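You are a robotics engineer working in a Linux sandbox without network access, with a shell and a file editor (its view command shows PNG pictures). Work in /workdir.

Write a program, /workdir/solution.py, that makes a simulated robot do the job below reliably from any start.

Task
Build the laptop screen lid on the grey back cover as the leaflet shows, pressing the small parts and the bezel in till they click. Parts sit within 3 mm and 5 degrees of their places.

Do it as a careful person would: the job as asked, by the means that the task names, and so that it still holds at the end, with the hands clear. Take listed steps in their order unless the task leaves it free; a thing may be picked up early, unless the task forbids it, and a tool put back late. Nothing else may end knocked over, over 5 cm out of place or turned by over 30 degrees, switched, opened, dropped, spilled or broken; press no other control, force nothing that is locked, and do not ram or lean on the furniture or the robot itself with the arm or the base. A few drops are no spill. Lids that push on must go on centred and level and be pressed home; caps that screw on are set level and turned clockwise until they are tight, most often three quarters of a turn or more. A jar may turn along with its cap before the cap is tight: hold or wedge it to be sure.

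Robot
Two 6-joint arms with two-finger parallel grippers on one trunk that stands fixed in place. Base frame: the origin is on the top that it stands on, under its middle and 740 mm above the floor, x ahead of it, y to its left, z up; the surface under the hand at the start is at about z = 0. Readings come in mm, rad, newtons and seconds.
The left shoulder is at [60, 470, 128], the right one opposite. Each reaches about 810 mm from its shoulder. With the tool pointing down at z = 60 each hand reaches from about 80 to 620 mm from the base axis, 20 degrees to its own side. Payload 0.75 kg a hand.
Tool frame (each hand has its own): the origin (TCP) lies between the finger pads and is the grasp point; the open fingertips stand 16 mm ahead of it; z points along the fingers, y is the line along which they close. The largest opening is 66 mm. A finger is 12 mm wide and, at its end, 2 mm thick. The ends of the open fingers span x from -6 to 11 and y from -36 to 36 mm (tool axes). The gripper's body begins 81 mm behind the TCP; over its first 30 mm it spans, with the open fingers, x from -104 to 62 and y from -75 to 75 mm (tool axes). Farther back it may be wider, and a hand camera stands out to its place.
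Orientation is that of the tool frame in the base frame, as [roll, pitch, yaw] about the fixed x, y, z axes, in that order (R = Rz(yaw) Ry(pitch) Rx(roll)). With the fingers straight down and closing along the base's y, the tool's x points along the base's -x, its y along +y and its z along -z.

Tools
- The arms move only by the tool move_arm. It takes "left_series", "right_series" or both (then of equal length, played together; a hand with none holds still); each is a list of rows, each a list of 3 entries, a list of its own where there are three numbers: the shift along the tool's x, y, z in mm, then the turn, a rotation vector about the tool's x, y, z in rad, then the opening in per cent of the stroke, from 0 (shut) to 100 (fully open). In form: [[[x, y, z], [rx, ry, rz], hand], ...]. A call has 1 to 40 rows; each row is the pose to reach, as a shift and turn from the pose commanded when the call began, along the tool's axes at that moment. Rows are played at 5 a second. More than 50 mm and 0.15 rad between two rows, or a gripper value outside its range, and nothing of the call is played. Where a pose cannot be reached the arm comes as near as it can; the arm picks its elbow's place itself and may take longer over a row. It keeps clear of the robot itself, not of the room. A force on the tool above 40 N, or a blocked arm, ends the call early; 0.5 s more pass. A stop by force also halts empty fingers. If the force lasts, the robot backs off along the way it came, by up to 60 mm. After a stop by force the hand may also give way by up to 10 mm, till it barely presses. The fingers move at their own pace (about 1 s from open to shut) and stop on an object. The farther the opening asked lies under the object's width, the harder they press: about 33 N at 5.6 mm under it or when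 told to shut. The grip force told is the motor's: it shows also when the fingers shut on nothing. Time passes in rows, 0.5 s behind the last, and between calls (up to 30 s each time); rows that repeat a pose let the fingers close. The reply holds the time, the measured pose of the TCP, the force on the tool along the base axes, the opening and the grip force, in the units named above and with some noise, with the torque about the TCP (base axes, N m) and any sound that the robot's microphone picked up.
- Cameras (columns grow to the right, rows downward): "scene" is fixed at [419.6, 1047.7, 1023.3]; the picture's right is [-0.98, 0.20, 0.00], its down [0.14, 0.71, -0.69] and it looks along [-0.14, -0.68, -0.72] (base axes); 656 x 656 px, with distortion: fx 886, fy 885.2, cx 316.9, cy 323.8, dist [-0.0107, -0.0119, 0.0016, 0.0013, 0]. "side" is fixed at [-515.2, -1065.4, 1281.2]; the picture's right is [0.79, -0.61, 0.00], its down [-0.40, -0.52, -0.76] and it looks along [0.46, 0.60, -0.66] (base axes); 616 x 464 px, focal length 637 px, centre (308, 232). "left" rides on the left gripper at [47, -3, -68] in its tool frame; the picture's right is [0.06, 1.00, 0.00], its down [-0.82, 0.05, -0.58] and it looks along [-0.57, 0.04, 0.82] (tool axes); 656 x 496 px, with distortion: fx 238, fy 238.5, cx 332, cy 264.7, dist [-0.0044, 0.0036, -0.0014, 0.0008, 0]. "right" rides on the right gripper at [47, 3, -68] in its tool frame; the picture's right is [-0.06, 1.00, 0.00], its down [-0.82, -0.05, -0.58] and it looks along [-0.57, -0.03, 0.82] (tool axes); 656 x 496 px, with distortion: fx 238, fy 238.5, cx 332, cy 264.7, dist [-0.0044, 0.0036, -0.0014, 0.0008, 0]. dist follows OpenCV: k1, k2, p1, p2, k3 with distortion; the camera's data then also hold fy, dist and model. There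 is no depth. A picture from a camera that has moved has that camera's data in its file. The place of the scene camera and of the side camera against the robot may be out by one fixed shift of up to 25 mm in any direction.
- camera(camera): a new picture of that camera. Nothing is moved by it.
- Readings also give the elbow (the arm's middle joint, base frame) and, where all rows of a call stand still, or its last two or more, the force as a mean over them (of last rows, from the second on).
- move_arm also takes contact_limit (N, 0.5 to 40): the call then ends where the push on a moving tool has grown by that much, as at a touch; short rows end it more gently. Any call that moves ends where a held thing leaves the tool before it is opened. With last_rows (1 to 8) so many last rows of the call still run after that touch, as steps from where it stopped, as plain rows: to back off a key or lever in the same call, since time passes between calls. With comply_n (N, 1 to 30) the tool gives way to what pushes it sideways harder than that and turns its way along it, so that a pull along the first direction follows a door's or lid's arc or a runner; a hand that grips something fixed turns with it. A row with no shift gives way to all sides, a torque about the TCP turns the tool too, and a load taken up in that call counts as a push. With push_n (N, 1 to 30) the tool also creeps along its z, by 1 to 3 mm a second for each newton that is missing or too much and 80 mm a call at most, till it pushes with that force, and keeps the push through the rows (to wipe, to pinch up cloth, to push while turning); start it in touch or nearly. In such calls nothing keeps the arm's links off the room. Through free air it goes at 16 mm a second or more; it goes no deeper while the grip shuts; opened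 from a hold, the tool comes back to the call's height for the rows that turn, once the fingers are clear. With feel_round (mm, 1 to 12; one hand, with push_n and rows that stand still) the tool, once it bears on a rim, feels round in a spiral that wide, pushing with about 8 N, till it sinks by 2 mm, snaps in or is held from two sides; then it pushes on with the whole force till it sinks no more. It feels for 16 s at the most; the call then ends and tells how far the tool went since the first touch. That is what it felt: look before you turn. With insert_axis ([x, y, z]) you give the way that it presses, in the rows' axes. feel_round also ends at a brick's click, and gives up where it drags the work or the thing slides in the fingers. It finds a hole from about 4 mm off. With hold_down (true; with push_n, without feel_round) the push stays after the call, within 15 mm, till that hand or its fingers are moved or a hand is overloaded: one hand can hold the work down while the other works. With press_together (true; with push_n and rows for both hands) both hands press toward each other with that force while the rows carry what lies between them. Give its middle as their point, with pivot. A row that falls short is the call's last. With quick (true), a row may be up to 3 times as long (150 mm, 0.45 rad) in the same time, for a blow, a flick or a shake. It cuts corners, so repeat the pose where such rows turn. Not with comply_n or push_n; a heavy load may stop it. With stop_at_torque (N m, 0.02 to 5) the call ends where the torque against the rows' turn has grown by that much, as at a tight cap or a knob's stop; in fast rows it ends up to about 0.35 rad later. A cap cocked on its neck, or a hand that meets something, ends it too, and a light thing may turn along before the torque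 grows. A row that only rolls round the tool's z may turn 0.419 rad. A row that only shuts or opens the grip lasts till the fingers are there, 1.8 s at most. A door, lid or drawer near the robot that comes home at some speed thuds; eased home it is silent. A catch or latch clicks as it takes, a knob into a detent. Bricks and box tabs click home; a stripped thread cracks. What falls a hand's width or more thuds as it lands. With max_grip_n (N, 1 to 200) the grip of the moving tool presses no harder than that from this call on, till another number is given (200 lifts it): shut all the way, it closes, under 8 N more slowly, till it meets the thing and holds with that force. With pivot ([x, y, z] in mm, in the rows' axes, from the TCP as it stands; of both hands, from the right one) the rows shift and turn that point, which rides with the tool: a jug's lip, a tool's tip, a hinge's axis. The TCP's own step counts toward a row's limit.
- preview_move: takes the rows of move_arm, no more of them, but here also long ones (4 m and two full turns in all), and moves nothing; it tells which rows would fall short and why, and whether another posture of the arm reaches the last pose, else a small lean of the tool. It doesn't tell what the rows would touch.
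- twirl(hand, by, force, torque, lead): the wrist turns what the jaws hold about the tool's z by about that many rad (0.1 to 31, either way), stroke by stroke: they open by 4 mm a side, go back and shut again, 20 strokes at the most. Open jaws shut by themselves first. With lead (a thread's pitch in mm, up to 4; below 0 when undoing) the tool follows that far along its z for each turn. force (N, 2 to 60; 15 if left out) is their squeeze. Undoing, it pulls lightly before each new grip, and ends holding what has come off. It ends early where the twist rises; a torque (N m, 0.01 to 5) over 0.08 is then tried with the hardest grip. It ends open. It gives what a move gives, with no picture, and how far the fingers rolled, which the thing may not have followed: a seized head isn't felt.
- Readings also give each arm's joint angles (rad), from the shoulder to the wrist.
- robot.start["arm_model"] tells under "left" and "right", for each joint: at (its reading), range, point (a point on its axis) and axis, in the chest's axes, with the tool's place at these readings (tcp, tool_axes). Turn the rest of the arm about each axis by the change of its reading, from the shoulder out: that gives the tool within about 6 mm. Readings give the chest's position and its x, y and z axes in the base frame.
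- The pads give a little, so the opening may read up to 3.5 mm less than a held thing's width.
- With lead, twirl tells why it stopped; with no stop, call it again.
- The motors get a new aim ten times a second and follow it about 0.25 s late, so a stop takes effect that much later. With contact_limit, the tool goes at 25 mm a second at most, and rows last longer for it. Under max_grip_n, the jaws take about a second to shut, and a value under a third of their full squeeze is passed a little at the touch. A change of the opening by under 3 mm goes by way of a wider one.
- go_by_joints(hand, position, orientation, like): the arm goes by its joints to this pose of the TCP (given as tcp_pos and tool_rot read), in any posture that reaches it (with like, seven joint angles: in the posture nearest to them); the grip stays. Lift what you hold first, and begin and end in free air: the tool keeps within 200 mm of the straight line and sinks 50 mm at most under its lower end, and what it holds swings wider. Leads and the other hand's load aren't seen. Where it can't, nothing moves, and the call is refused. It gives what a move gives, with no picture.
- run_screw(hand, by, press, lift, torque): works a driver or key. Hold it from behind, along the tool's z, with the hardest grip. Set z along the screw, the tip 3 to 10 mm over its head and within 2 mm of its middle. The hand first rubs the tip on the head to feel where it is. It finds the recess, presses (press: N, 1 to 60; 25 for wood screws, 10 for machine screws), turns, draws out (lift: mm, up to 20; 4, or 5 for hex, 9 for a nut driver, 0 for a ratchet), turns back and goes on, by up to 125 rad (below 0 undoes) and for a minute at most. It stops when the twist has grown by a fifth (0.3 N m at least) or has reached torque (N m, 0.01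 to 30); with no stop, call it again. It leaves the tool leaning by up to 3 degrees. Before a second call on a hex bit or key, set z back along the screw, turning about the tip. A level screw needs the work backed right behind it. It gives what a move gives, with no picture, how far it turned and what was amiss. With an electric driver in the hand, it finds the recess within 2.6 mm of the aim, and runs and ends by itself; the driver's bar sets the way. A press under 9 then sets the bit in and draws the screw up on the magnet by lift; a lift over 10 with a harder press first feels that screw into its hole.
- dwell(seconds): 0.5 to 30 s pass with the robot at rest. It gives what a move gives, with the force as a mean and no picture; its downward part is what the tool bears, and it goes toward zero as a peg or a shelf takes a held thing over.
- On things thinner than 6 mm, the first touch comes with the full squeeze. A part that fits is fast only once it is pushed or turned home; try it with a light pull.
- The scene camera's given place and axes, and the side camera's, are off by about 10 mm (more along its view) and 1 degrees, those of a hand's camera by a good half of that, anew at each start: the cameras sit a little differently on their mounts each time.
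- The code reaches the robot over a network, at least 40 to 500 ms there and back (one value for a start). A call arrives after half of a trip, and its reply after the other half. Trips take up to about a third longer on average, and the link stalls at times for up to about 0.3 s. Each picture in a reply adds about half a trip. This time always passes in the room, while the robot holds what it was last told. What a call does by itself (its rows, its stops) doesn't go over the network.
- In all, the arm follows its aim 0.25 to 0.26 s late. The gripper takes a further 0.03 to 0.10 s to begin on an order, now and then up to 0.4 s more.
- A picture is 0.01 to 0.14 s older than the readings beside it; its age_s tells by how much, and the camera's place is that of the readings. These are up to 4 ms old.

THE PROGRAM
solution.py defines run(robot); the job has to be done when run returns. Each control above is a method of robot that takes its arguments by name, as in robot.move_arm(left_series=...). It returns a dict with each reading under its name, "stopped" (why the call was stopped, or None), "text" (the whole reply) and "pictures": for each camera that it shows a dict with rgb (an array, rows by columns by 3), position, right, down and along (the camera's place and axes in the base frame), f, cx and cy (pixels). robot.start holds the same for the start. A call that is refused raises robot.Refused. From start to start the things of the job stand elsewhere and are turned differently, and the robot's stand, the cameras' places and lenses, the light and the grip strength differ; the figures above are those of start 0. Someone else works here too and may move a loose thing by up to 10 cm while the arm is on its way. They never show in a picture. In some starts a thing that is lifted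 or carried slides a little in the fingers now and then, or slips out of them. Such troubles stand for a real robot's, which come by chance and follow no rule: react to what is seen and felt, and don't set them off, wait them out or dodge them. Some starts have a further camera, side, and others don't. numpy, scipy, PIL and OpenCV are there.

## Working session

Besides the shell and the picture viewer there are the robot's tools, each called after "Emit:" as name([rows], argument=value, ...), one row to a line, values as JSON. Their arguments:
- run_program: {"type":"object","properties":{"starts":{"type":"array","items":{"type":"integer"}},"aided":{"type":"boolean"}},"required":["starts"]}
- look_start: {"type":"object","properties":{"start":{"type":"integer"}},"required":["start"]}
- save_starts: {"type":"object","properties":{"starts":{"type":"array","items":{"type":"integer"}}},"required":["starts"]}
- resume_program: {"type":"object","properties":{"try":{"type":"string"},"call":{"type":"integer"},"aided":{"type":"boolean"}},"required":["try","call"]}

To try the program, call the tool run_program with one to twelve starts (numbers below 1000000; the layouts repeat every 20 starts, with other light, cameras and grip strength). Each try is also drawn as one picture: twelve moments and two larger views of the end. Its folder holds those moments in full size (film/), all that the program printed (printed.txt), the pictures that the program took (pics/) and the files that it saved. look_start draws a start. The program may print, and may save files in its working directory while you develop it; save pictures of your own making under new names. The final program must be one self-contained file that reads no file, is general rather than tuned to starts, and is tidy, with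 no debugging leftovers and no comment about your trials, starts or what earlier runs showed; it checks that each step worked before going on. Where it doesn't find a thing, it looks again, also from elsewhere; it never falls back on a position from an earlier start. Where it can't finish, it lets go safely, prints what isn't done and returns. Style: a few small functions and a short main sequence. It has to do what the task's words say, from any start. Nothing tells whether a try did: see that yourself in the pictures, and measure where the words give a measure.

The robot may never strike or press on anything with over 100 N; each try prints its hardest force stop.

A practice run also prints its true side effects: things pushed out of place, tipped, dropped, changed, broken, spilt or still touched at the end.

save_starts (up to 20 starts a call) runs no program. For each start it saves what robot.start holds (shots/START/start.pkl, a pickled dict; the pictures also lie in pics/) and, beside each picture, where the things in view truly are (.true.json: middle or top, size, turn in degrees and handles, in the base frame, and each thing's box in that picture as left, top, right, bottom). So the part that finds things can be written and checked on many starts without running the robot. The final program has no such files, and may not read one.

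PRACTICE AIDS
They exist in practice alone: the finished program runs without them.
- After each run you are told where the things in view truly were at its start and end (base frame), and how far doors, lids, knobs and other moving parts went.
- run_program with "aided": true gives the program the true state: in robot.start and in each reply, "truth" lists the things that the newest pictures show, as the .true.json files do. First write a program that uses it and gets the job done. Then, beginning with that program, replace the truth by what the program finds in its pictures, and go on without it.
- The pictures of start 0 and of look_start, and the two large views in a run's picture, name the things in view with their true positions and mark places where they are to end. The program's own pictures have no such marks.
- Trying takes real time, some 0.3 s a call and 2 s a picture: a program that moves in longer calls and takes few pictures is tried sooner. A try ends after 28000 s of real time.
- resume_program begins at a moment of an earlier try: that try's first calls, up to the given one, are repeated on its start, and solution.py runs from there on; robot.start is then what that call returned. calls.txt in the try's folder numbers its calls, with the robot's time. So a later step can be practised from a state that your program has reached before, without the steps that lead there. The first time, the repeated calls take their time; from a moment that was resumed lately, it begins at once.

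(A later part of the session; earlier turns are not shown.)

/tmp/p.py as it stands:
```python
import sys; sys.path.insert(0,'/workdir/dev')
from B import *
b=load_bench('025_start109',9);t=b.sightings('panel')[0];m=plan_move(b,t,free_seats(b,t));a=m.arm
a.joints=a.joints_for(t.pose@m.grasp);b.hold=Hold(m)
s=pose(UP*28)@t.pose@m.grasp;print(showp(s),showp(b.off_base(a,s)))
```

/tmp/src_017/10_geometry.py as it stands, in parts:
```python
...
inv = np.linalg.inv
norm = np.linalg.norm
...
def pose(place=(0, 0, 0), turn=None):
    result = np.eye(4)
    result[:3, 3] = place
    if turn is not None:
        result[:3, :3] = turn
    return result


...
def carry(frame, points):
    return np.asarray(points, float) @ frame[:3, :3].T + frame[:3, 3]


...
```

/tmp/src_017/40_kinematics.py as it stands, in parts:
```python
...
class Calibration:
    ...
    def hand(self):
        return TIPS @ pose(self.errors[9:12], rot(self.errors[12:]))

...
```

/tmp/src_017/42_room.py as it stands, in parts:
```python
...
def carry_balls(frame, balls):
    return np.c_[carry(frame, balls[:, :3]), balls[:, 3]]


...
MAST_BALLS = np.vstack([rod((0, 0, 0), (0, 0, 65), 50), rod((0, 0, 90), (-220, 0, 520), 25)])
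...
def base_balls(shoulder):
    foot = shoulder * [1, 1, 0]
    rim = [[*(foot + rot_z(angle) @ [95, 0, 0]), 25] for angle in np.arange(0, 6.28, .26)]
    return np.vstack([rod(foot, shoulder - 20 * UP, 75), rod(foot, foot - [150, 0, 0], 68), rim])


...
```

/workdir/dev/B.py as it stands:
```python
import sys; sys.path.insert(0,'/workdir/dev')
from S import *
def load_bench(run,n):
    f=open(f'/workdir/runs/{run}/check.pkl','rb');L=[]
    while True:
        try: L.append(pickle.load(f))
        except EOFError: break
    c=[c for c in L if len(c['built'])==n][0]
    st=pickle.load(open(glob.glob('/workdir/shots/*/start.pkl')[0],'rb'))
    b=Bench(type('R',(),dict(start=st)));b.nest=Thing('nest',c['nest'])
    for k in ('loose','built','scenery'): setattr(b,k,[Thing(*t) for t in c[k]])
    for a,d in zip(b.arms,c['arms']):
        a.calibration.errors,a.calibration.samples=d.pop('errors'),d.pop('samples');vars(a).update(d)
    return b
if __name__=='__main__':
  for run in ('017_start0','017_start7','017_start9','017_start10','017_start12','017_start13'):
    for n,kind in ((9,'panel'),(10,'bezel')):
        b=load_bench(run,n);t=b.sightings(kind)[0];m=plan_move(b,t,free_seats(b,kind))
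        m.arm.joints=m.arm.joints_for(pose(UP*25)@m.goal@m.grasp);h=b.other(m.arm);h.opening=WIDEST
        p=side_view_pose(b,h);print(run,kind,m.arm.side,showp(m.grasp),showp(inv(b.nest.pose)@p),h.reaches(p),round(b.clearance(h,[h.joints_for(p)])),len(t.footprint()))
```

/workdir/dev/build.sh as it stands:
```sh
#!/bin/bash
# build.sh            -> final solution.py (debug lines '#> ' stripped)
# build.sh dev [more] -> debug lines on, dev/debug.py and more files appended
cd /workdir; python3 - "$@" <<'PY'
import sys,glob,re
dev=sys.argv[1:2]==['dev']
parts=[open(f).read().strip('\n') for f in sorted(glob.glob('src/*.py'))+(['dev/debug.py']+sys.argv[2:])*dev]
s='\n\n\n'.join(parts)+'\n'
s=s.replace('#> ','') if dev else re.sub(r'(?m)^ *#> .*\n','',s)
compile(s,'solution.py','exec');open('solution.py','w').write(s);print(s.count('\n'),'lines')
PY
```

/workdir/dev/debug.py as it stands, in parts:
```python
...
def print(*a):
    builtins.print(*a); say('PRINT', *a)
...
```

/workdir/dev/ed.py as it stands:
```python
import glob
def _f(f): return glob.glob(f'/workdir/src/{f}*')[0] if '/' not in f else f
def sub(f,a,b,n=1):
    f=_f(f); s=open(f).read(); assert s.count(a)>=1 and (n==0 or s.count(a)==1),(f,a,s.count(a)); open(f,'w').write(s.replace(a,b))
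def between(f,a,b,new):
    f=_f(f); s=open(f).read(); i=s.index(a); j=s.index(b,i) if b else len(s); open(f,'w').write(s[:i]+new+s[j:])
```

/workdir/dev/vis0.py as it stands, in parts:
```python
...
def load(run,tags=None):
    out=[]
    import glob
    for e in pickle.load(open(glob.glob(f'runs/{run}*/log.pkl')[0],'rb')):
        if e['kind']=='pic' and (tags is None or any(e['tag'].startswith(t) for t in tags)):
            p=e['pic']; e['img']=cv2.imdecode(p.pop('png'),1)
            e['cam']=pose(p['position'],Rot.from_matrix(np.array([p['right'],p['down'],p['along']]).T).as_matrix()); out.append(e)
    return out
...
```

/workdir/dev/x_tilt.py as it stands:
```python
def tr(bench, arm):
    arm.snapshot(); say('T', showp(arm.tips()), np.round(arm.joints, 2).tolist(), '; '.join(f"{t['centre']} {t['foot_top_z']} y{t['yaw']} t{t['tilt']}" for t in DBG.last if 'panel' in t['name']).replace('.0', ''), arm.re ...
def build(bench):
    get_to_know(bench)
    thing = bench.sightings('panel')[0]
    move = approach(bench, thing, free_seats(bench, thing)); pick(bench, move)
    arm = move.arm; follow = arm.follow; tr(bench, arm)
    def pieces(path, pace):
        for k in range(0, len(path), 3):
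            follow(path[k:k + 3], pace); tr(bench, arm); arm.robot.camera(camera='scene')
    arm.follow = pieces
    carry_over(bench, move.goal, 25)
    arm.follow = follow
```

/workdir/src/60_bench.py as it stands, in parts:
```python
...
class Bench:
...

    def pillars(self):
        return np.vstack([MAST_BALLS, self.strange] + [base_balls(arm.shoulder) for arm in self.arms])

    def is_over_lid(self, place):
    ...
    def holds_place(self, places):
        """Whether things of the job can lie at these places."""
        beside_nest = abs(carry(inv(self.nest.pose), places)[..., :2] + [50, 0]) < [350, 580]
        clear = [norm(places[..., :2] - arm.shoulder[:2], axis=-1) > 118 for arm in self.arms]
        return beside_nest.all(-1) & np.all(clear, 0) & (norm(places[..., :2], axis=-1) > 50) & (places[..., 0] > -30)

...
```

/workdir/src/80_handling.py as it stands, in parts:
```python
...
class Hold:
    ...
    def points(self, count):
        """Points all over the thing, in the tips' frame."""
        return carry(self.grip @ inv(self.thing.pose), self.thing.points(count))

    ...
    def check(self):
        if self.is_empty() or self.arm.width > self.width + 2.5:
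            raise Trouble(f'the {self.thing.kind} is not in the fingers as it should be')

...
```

```bash
cd /workdir && cat src/40_kinematics.py src/65_survey.py
```

```text
# ---------------------------------------------------------------- the arm's build and its calibration

SIDES = {'left': 1, 'right': -1}
UPPER_ARM, ELBOW_OFFSET, FOREARM, HAND = np.hypot(59.55, 300), np.arctan2(59.55, 300), 300., 199.75
REACH = 600.6  # of the wrist, from the shoulder
LOWEST = np.array([-2.9, -1.7, .47, -1.5, .25, -2.97])
HIGHEST = np.array([2.9, 1.17, 2.95, 1.5, 2.14, 2.97])
# The tips' frame in the tool's: between the fingertips, z up the fingers, the camera on the side of -x.
TIPS = pose((2, 0, 16), np.diag([-1., 1., -1.]))
WRIST = carry(inv(TIPS), (0, 0, -HAND))
# Straight edges in a finger's outline, and convex pieces that cover it (tool frame, y from its pad).
FINGER_EDGES = np.array([[(15.9, 21.5, -29.4), (7.1, .9, 16.5)], [(7.1, -.2, 16.5), (-3.05, -.2, 16.4)],
                         [(-3.05, -.2, 16.4), (-27.4, 6.5, -49.8)], [(6.75, 4.95, -33.5), (8.7, 5.9, -43.5)],
                         [(11.2, 6.1, -45.5), (16.8, 6.7, -51.4)], [(9.9, 7.15, -54.85), (16.5, 7.15, -54.8)]])
FINGER_PIECES = [
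    [(7.6, -.4, 16.7), (7.6, 1.4, 16.7), (-3.6, -.4, 16.7), (19.5, 28, -44), (19, 5, -44), (-30, 6, -56), (-30, 28, -56)],
    [(x, y, z) for y in (6, 22.5) for x, z in ((18, -39), (25, -48), (27.5, -53), (26, -59), (20, -62), (-25, -62))],
    [(x, y, z) for y in (5, 22.5) for x in (21, -25) for z in (-58, -72)]]


def joint_frames(shoulder, joints):
    """The axes of the six joints, a point on each, and the pose of the tool."""
    waist = rot_z(joints[0])
    forearm = waist @ rot_y(joints[1] + joints[2])
    wrist = forearm @ rot_z(joints[3])
    hand = wrist @ rot_y(joints[4]) @ rot_z(joints[5])
    elbow_at = shoulder + UPPER_ARM * (waist @ rot_y(joints[1] + ELBOW_OFFSET))[:, 2]
    wrist_at = elbow_at + FOREARM * forearm[:, 2]
    axes = np.array([UP, waist[:, 1], waist[:, 1], forearm[:, 2], wrist[:, 1], hand[:, 2]])
    return axes, np.array([shoulder, shoulder, elbow_at] + [wrist_at] * 3), pose(wrist_at + HAND * hand[:, 2], hand)


def tool_pose(shoulder, joints):
    return joint_frames(shoulder, joints)[2]


def joint_angles(shoulder, tool):
    """The joint angles for a pose of the tool; beyond its reach the arm is stretched toward it, at its height."""
    wrist = tool[:3, 3] - HAND * tool[:3, 2] - shoulder
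    height = np.clip(wrist[2], -REACH, REACH)
    out = np.clip(norm(wrist[:2]), 10, np.sqrt(REACH ** 2 - height ** 2))
    waist, slope, far = np.arctan2(wrist[1], wrist[0]), np.arctan2(out, height), np.hypot(out, height)
    upper = slope - np.arccos((UPPER_ARM ** 2 + far ** 2 - FOREARM ** 2) / (2 * UPPER_ARM * far)) - ELBOW_OFFSET
    fore = slope + np.arccos((FOREARM ** 2 + far ** 2 - UPPER_ARM ** 2) / (2 * FOREARM * far))
    hand = rot_y(-fore) @ rot_z(-waist) @ tool[:3, :3]
    return np.array([waist, upper, fore - upper, np.arctan2(hand[1, 2], hand[0, 2]),
                     np.arccos(np.clip(hand[2, 2], -1, 1)), np.arctan2(hand[2, 1], -hand[2, 0])])


def joint_effects(shoulder, joints, point):
    """How a point that rides on the hand shifts, and the hand turns, with each joint (6 x 6)."""
    axes, places, _ = joint_frames(shoulder, joints)
    return np.vstack([np.cross(axes, point - places).T, axes.T])


def finger_edges(opening, motion):
    ends = np.vstack([((FINGER_EDGES + [0, opening / 2, 0]) * [1, s, 1])[:, ::s] for s in BOTH])
    spans = ends[:, 1] - ends[:, 0]
    points = (ends[:, :1] + np.linspace(.1, .9, 16)[:, None] * spans[:, None]).reshape(-1, 3)
    return Edges(carry(motion, points), np.repeat(spans / 20, 16, 0) @ motion[:3, :3].T, -np.ones(points.shape),
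                 np.ones(len(points)), np.repeat(np.arange(len(ends)), 16))


def find_mount(pictures, told, opening):
    """The camera's pose in the tips' frame, from the fingers' outline in the mean of some pictures."""
    view = View({**pictures[0], 'rgb': np.mean([p['rgb'] for p in pictures], 0)}, told)
    fit = best_fit(view, lambda motion: finger_edges(opening, motion), told[:3, 3], spread_of(8, 8, .012, .012),
                   120, (30, 15, 8, 4))
    return inv(fit.motion @ TIPS) @ told


class Calibration:
    """Where the fingertips truly are at given readings: the joints, the base and the hand are each a little off."""

    LIKELY = np.array([.025, .012, .015, .05, .05, .05, 15, 15, 4, 2, 2, 1.5, .012, .012, .012])

    def __init__(self, shoulder):
        self.shoulder, self.errors, self.samples = shoulder, np.zeros(15), []

    def hand(self):
        return TIPS @ pose(self.errors[9:12], rot(self.errors[12:]))

    def tips(self, joints):
        return tool_pose(self.shoulder + self.errors[6:9], joints + self.errors[:6]) @ self.hand()

    def joints(self, tips):
        return joint_angles(self.shoulder + self.errors[6:9], tips @ inv(self.hand())) - self.errors[:6]

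    def effects(self, joints, point):
        return joint_effects(self.shoulder + self.errors[6:9], joints + self.errors[:6], point)

    def learn(self, joints, tips, spread):
        """Takes in a pose of the tips, seen with that covariance, and fits the errors anew."""
        play = self.effects(joints, tips[:3, 3]) * [.003, .001, .0015, .005, .004, .003]
        spread = spread + play @ play.T + np.diag(np.square([.4, .4, .4, .002, .002, .002]))
        self.samples = [s for s in self.samples if norm(s[0] - joints) > .1] + [(joints, tips, inv(spread))]
        for _ in range(4 if len(self.samples) < 12 else 1):
            information, pull = np.diag(self.LIKELY ** -2), -self.errors * self.LIKELY ** -2
            for angles, seen, weight in self.samples:
                model = self.tips(angles)
                miss = difference(seen, model)
                slopes = np.hstack([self.effects(angles, model[:3, 3]), np.eye(6, 3), np.kron(np.eye(2), model[:3, :3])])
                weighted = slopes.T @ weight / np.sqrt(1 + miss @ weight @ miss / 12)
                information, pull = information + weighted @ slopes, pull + weighted @ miss
            self.errors = self.errors + np.linalg.solve(information, pull)
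# ---------------------------------------------------------------- looking round

# radius, height and bearings (degrees) of the tips for a look over the bench
SURVEY = ((215, 212, (-25, -85)), (365, 212, (-85, -50, -15)), (500, 190, (5, -22, -48, -75)))
PLACE_WIDTH = 800.  # from one work place on the bench to the next
# places over the nest (y toward the arm's side), yaw and lean (degrees) from which an arm is calibrated
CALIBRATION_POSES = ((-20, 60, 170, 0, 15), (-30, 110, 130, -80, 0), (40, 100, 90, -160, 10), (-70, 20, 90, 0, -10),
                     (0, 80, 110, 70, 10))


def sweep(bench, arm, offset=0., roll=0.):
    """Pictures of the arm's side of the bench, each with its joint angles."""
    shots = []
    arm.opening = WIDEST
    for radius, height, bearings in SURVEY:
        for bearing in bearings:
            bench.go(arm, arm.outward(radius, rad(bearing + offset), height, roll))
            shots.append((arm.snapshot(), arm.joints))
    return shots


def find_nest(bench, arm, shots):
    """Finds the nest in the arm's pictures, with more from higher up if need be, and sets the arm's frame by it."""
    for further in ((380, -60, 270, 1), (440, -70, 230, -.7), (450, -45, 230, -1.5), None):
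        ahead = {arm.view(picture, joints): joints for picture, joints in shots if abs(arm.tips(joints)[1, 3]) < 220}
        found = {**find_large(ahead, 'nest', []), **find_large(ahead, 'nest', find_large(ahead, 'panel', []))}
        if found:
            nest = max(found, key=lambda thing: thing.clarity)
            bench.nest = bench.nest or Thing('nest', flat(*nest.place[:2], 0, yaw_of(nest.pose)))
            joints = ahead[found[nest]]
            tips = bench.nest.pose @ inv(nest.pose) @ arm.tips(joints)
            return arm.calibration.learn(joints, tips, spread_of(4, 3, .015, .005))
        if further:
            bench.go(arm, arm.outward(further[0], rad(further[1]), *further[2:]))
            shots.append((arm.snapshot(), arm.joints))
    raise Trouble('the back cover was not found')


def calibrate(bench, arm, shots=()):
    """Looks at the nest from several sides to learn the arm's errors, and uses earlier shots too."""
    close = []
    for x, y, z, yaw, lean in CALIBRATION_POSES:
        turn = rot_z(rad(arm.sign * yaw)) @ rot_y(rad(lean))
        poses = (bench.nest.pose @ pose((x, arm.sign * (y + nearer), z), turn) for nearer in range(0, 200, 25))
        for tips in itertools.islice((tips for tips in poses if arm.reaches(tips, .1)), 1):
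            bench.go(arm, tips)
            close.append((arm.snapshot(), arm.joints))
    for doubt, tries, used in ((3, 10, close), (1, 2, close + list(shots))):
        for picture, joints in used:
            view = arm.view(picture, joints)
            bench.check_large(view)
            bench.get_bearings(arm, view, joints, doubt, tries)


def find_leaflet(bench, views):
    """A leaflet leans behind each work place. The hands keep off them, and their pictures are not taken for parts."""
    leaflet = Thing('leaflet', bench.nest.pose @ pose((190, 0, 0), rot_y(rad(-54))), spread_of(12, 2, .01, .03))
    for view in sorted(views, key=lambda view: -view.shows(leaflet.points()).sum())[:3]:
        leaflet.measure(view, [], 8, (16, 8, 4))
        leaflet.loosen(spread_of(3, 1, .005, .005), leaflet.place)
    bench.scenery = [Thing('leaflet', leaflet.pose @ pose((0, y, 0))) for y in (0, PLACE_WIDTH, -PLACE_WIDTH)]


def get_to_know(bench):
    """Looks over the bench with both arms, calibrates them on the nest and notes what lies about."""
    shots = {}
    for arm in bench.arms:
        arm.resync()
    for arm in bench.arms:
        shots[arm] = sweep(bench, arm)
        arm.mount = find_mount([picture for picture, _ in shots[arm]], TIPS @ arm.mount, arm.width)
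        find_nest(bench, arm, shots[arm])
        if not bench.sightings('panel'):
            bench.loose += find_large([arm.view(*shot) for shot in shots[arm]], 'panel', [])
        calibrate(bench, arm, shots[arm])
    views = [arm.view(*shot) for arm in bench.arms for shot in shots[arm]]
    find_leaflet(bench, views)
    bench.loose = []
    bench.notice(views)


def view_from_above(bench, place, height=230., number=0):
    """A view down on the place by the arm that gets the best one; each number looks from another side."""
    options = []
    for arm, roll, lean in itertools.product(bench.arms, (0, 1.3, -1.3, 2.6, -2.6), (0, .3, -.3)):
        bearing = np.arctan2(*(place - arm.shoulder)[1::-1])
        turn = rot_z(bearing + roll) @ rot_y(lean)
        eye = place * [1, 1, 0] + turn @ rot_y(-.2) @ UP * height
        tips = arm.calibration.tips(np.clip(arm.joints_for(pose(eye - turn @ arm.mount[:3, 3], turn)), LOWEST + .1, HIGHEST - .1))
        cost = norm((tips @ arm.mount)[:3, 3] - eye) / 15 + norm(place - arm.shoulder) / 200 + 3 * abs(lean)
        cost += abs(roll - (0, 1.3, -1.3)[number % 3]) + max(25 - bench.clearance(arm, [arm.joints_for(tips)]), 0)
        options.append((cost, arm, tips))
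    _, arm, tips = min(options, key=lambda option: option[0])
    arm.opening = WIDEST
    bench.go(arm, tips)
    view = bench.look(arm)
    bench.check_large(view)
    return view


def follow_clues(bench, kind, count=1):
    """Looks where things lay before, the latest first, till so many of that kind are seen beyond doubt."""
    def missing():
        return sum(thing.clarity > 1.5 for thing in bench.credible(kind)) < count

    while bench.clues and missing():
        place = bench.clues.pop()
        for number in range(3):
            if missing():
                bench.notice([view_from_above(bench, place, 300 if kind in LARGE else 250, number)])


def look_over(bench):
    """Finds the loose panel or bezel afresh if a move has failed beside it: it may lie otherwise than was thought."""
    for move, large in itertools.product(bench.failed[-1:], bench.sightings(*LARGE)):
        if large.gaps(move.origin[None, :3, 3])[0] < 80 and not bench.is_over_lid(large.place):
            views = [view_from_above(bench, large.place, 300, number) for number in range(2)]
            for found in find_large(views, large.kind, bench.scenery):
                bench.strike_off(large)
                bench.loose.append(found)


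def look_everywhere(bench, kind, roll):
    for arm in bench.arms:
        if not bench.credible(kind):
            views = [arm.view(*shot) for shot in sweep(bench, arm, 8, roll)]
            for view in views:
                bench.check_large(view)
            bench.notice(views)
```

```bash
cd /workdir && cat > /tmp/q.py <<'E'
import sys; sys.path.insert(0,'/workdir/dev')
from B import *
for r in sorted(glob.glob('runs/028*')):
    c=pickle.load(open(r+'/check.pkl','rb'));T=c['nest']@inv(c['cover'])
    out=[]
    for a,s in zip(c['arms'],(1,-1)):
        sh=np.array([60,470*s,128.]);out+=[(carry(T,sh)-sh)[:2],(carry(T,sh)-sh-a['errors'][6:9])[:2]]
    print(r[-3:],*out,'mast',carry(T,(0,0,0))[:2],(carry(T,(0,0,0))-np.mean([a['errors'][6:9] for a in c['arms']],0))[:2])
E
python3 /tmp/q.py; grep -n "shoulder\|MAST" src/[5-9]*.py | cut -c1-190
```

```text
120 [22.7 16.7] [-0.1 -1. ] [-13.   17.3] [1.1 1.3] mast [ 4.9 19.3] [0.5 2.4]
121 [-10.6 -15.1] [-1.9 -1.6] [ 33.3 -14.1] [10.  -0.3] mast [ 11.4 -17.4] [ 4.1 -3.8]
122 [-23.2 -18.1] [0.2 1.1] [ 24. -17.] [8.3 3.4] mast [  0.5 -20.6] [ 4.3 -0.8]
123 [-17.7 -19.5] [-5.3  0.8] [ 12.8 -19. ] [0. 2.] mast [ -2.4 -21.2] [-2.6 -0.5]
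125 [33.8 13.5] [ 5.8 -1.8] [-5.6 14.3] [-9.2 -1.5] mast [14.1 16.4] [-1.7  0.8]
129 [30.5 -0.4] [-2.9 -1.1] [-18.4   0.9] [-3.   0.4] mast [6.2 3.3] [-2.8  2.8]
132 [ 3.9 -8.7] [-4.8 -0.8] [12.4 -8.6] [ 1.5 -4.7] mast [ 8.1 -9.2] [-1.6 -3.3]
133 [ -6.2 -12. ] [-7.1  2.2] [-37.1 -11.5] [-5.1  1. ] mast [-21.6  -9.8] [-6.   3.6]
134 [ 5.2 -0.9] [-2.3 -0.9] [ 8.2 -0.9] [-0.5  1.7] mast [ 6.7 -1.1] [-1.4  0.2]
135 [-5.8 11.6] [ 6.1 -0.2] [ 9.9 11.8] [-4.8  0.1] mast [ 2.1 10.7] [ 0.7 -1.1]
136 [ 2.4 -3.7] [ 0.7 -0.5] [-0.5 -3.7] [-0.6 -3.2] mast [ 0.9 -3.5] [ 0.  -1.7]
138 [18.2 14.6] [ 2.5 -1.6] [-6.6 14.9] [0.3 2.8] mast [ 5.8 16.3] [1.5 2.2]
src/60_bench.py:54:        return np.vstack([MAST_BALLS, self.strange] + [base_balls(arm.shoulder) for arm in self.arms])
src/60_bench.py:62:        clear = [norm(places[..., :2] - arm.shoulder[:2], axis=-1) > 118 for arm in self.arms]
src/60_bench.py:172:        nearest = min((carry(tips, self.hold.points(1000)) - arm.shoulder) * [1, 1, 0], key=norm)
src/60_bench.py:176:        """Takes the tips to the goal: up, round the shoulder as low as is safe, and down."""
src/65_survey.py:86:        bearing = np.arctan2(*(place - arm.shoulder)[1::-1])
src/65_survey.py:90:        cost = norm((tips @ arm.mount)[:3, 3] - eye) / 15 + norm(place - arm.shoulder) / 200 + 3 * abs(lean)
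src/70_plan.py:44:              gap_to_balls(hand, base_balls(arm.shoulder)) / 3,
src/70_plan.py:45:              gap_to_balls(link_balls(arm.shoulder, arm.joints_for(tips)), MAST_BALLS))
```

```bash
cd /workdir && python3 - <<'E'
import sys; sys.path.insert(0,'dev')
from ed import *
sub('40_', "self.shoulder + self.errors[6:9]", "self.base()", 0)
sub('40_', "    def hand(self):", "    def base(self):\n        return self.shoulder + self.errors[6:9]\n\n    def hand(self):")
sub('60_', """    def pillars(self):
        return np.vstack([MAST_BALLS, self.strange] + [base_balls(arm.shoulder) for arm in self.arms])
""", """    def mast(self):
        return np.mean([arm.calibration.base() - arm.shoulder for arm in self.arms], 0) * [1, 1, 0]

    def pillars(self):
        bases = [base_balls(arm.calibration.base()) for arm in self.arms]
        return np.vstack([carry_balls(pose(self.mast()), MAST_BALLS), self.strange] + bases)
""")
sub('60_', "norm(places[..., :2] - arm.shoulder[:2], axis=-1) > 118", "norm((places - arm.calibration.base())[..., :2], axis=-1) > 118")
sub('60_', """        return beside_nest.all(-1) & np.all(clear, 0) & (norm(places[..., :2], axis=-1) > 50) & (places[..., 0] > -30)""",
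"""        clear.append(norm((places - self.mast())[..., :2], axis=-1) > 50)
        return beside_nest.all(-1) & np.all(clear, 0) & (places[..., 0] > -30)""")
sub('60_', """points(1000)) - arm.shoulder) * [1, 1, 0], key=norm)
        return pose(nearest * max(130 /""", """points(1000)) - arm.calibration.base()) * [1, 1, 0], key=norm)
        return pose(nearest * max(135 /""")
sub('70_', "base_balls(arm.shoulder)) / 3", "base_balls(arm.calibration.base())) / 3")
E
python3 /tmp/p.py;  ./dev/build.sh dev dev/ck_out.py dev/x_tilt.py
```

```text
[171.5 343.4  44.5   4.5  21.6 -96.8] [205.  296.4  44.5   4.5  21.6 -96.8]
2119 lines
```

Emit:
resume_program(try="028_start129", call=306, aided=true)

```text
start 129: the program ran to its end; ended at 775 s after 37 calls; force stops 0; side effects: none; picture: runs/033_start129/film.png
truly, at the start (base frame, mm): new display panel middle [235.0, 320.0, 21.0], turned -5.0 degrees; left lid hinge middle [518.0, 101.0, 5.0], turned -180.0 degrees; hinge cap middle [188.0, -125.0, 4.0], turned -58.0 degrees; copper aerial middle [491.0, 257.0, 3.0], turned -73.0 degrees; white wire clip middle [408.0, 277.0, 3.0], turned 135.0 degrees; right lid hinge middle [281.0, -189.0, 5.0], turned -90.0 degrees; hinge cap middle [204.0, 31.0, 4.0], turned 168.0 degrees; copper aerial middle [518.0, -321.0, 3.0], turned 67.0 degrees; white wire clip middle [515.0, -235.0, 3.0], turned 88.0 degrees; green webcam board middle [192.0, 136.0, 3.0], turned 17.0 degrees; pink microphone middle [155.0, -169.0, 3.0], turned 89.0 degrees; gold lid catch middle [423.0, -192.0, 3.0], turned -79.0 degrees; new black bezel middle [342.0, -389.0, 14.0], turned 1.0 degrees; red bumper middle [201.0, -56.0, 4.0], turned 165.0 degrees;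 red bumper middle [441.0, -300.0, 4.0], turned -60.0 degrees; grey back cover middle [363.0, 0.0, 11.0], turned -90.0 degrees
truly, at the end (base frame, mm): new display panel middle [364.0, 3.0, 26.0], turned -90.0 degrees; left lid hinge middle [309.0, 115.0, 14.0], turned -90.0 degrees; hinge cap middle [188.0, -125.0, 4.0], turned -58.0 degrees; copper aerial middle [455.0, 85.0, 12.0], turned -90.0 degrees; white wire clip middle [275.0, 55.0, 12.0], turned 90.0 degrees; right lid hinge middle [309.0, -116.0, 14.0], turned -89.0 degrees; hinge cap middle [204.0, 31.0, 4.0], turned 168.0 degrees; copper aerial middle [455.0, -85.0, 12.0], turned -90.0 degrees; white wire clip middle [275.0, -55.0, 12.0], turned -90.0 degrees; green webcam board middle [455.0, 0.0, 12.0], turned -89.0 degrees; pink microphone middle [455.0, 46.0, 12.0], turned 90.0 degrees; gold lid catch middle [455.0, -46.0, 12.0], turned -90.0 degrees; new black bezel middle [342.0, -389.0, 14.0], turned 1.0 degrees; red bumper middle [201.0, -56.0, 4.0], turned 165.0 degrees; drive caddy middle [388.0, 800.0, 43.0], turned -90.0 degrees; blue air duct middle [410.0, 800.0, 27.0], turned -90.0 degrees
not fitted: panel, bezel, cap, cap, bumper, bumper
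```

```bash
cd /workdir && grep -E " T |travel|restored" runs/033_start129/out.txt | cut -c1-260 | sed 's/  */ /g' | cut -d']' -f2,4,5,6
```

```text
 restored 306 713.7 713.7
 travel left [174.4 327.6 53.7 4.6 20.9 -96.9] off [0, 0]
 T [205.9 280.1 39.3 4.1 20. -96.5] [270, 276, 47] [29, 64] y-5 t3 [0.8, -1.9, -3.0
 travel left [379.8 69.2 44.6 1.3 20.1 177.4] off [0, 0]
 T [205.4 280. 63.8 3.9 20.1 -96.8] [269, 275, 70] [53, 87] y-5 t2 [0.3, 0.2, -2.7
 T [ 242.8 244.9 63.2 3.4 20.1 -112.5] [302, 220, 69] [53, 84] y-21 t2 [0.2, -2.0, -2.9
 T [ 293.9 191.4 62.4 2.5 20.3 -135.7] [337, 142, 67] [54, 80] y-43 t1 [-0.7, 1.2, -3.8
 T [ 340. 131.8 62.2 1.4 20. -159.2] [357, 66, 65] [54, 77] y-66 t0 [0.0, 0.5, -2.7
 T [378. 71.1 61.4 0.9 19.7 177.5] [365, 2, 63] [50, 77] y-90 t1 [-0.3, 1.5, -2.8
 T [378.1 71.4 41.2 0.9 19.8 177.4] [365, 2, 43] [30, 57] y-90 t1 [0.5, -2.9, -2.3
 T [379.8 68.9 43.5 1.3 20.2 177.3] [365, 0, 46] [34, 58] y-90 t1 [1.3, -1.9, -1.8
 travel left [275. 470. 200. 0. 0. -91.7] off [0, 0]
```

```bash
cd /workdir && ./dev/build.sh dev
```

```text
2101 lines
```

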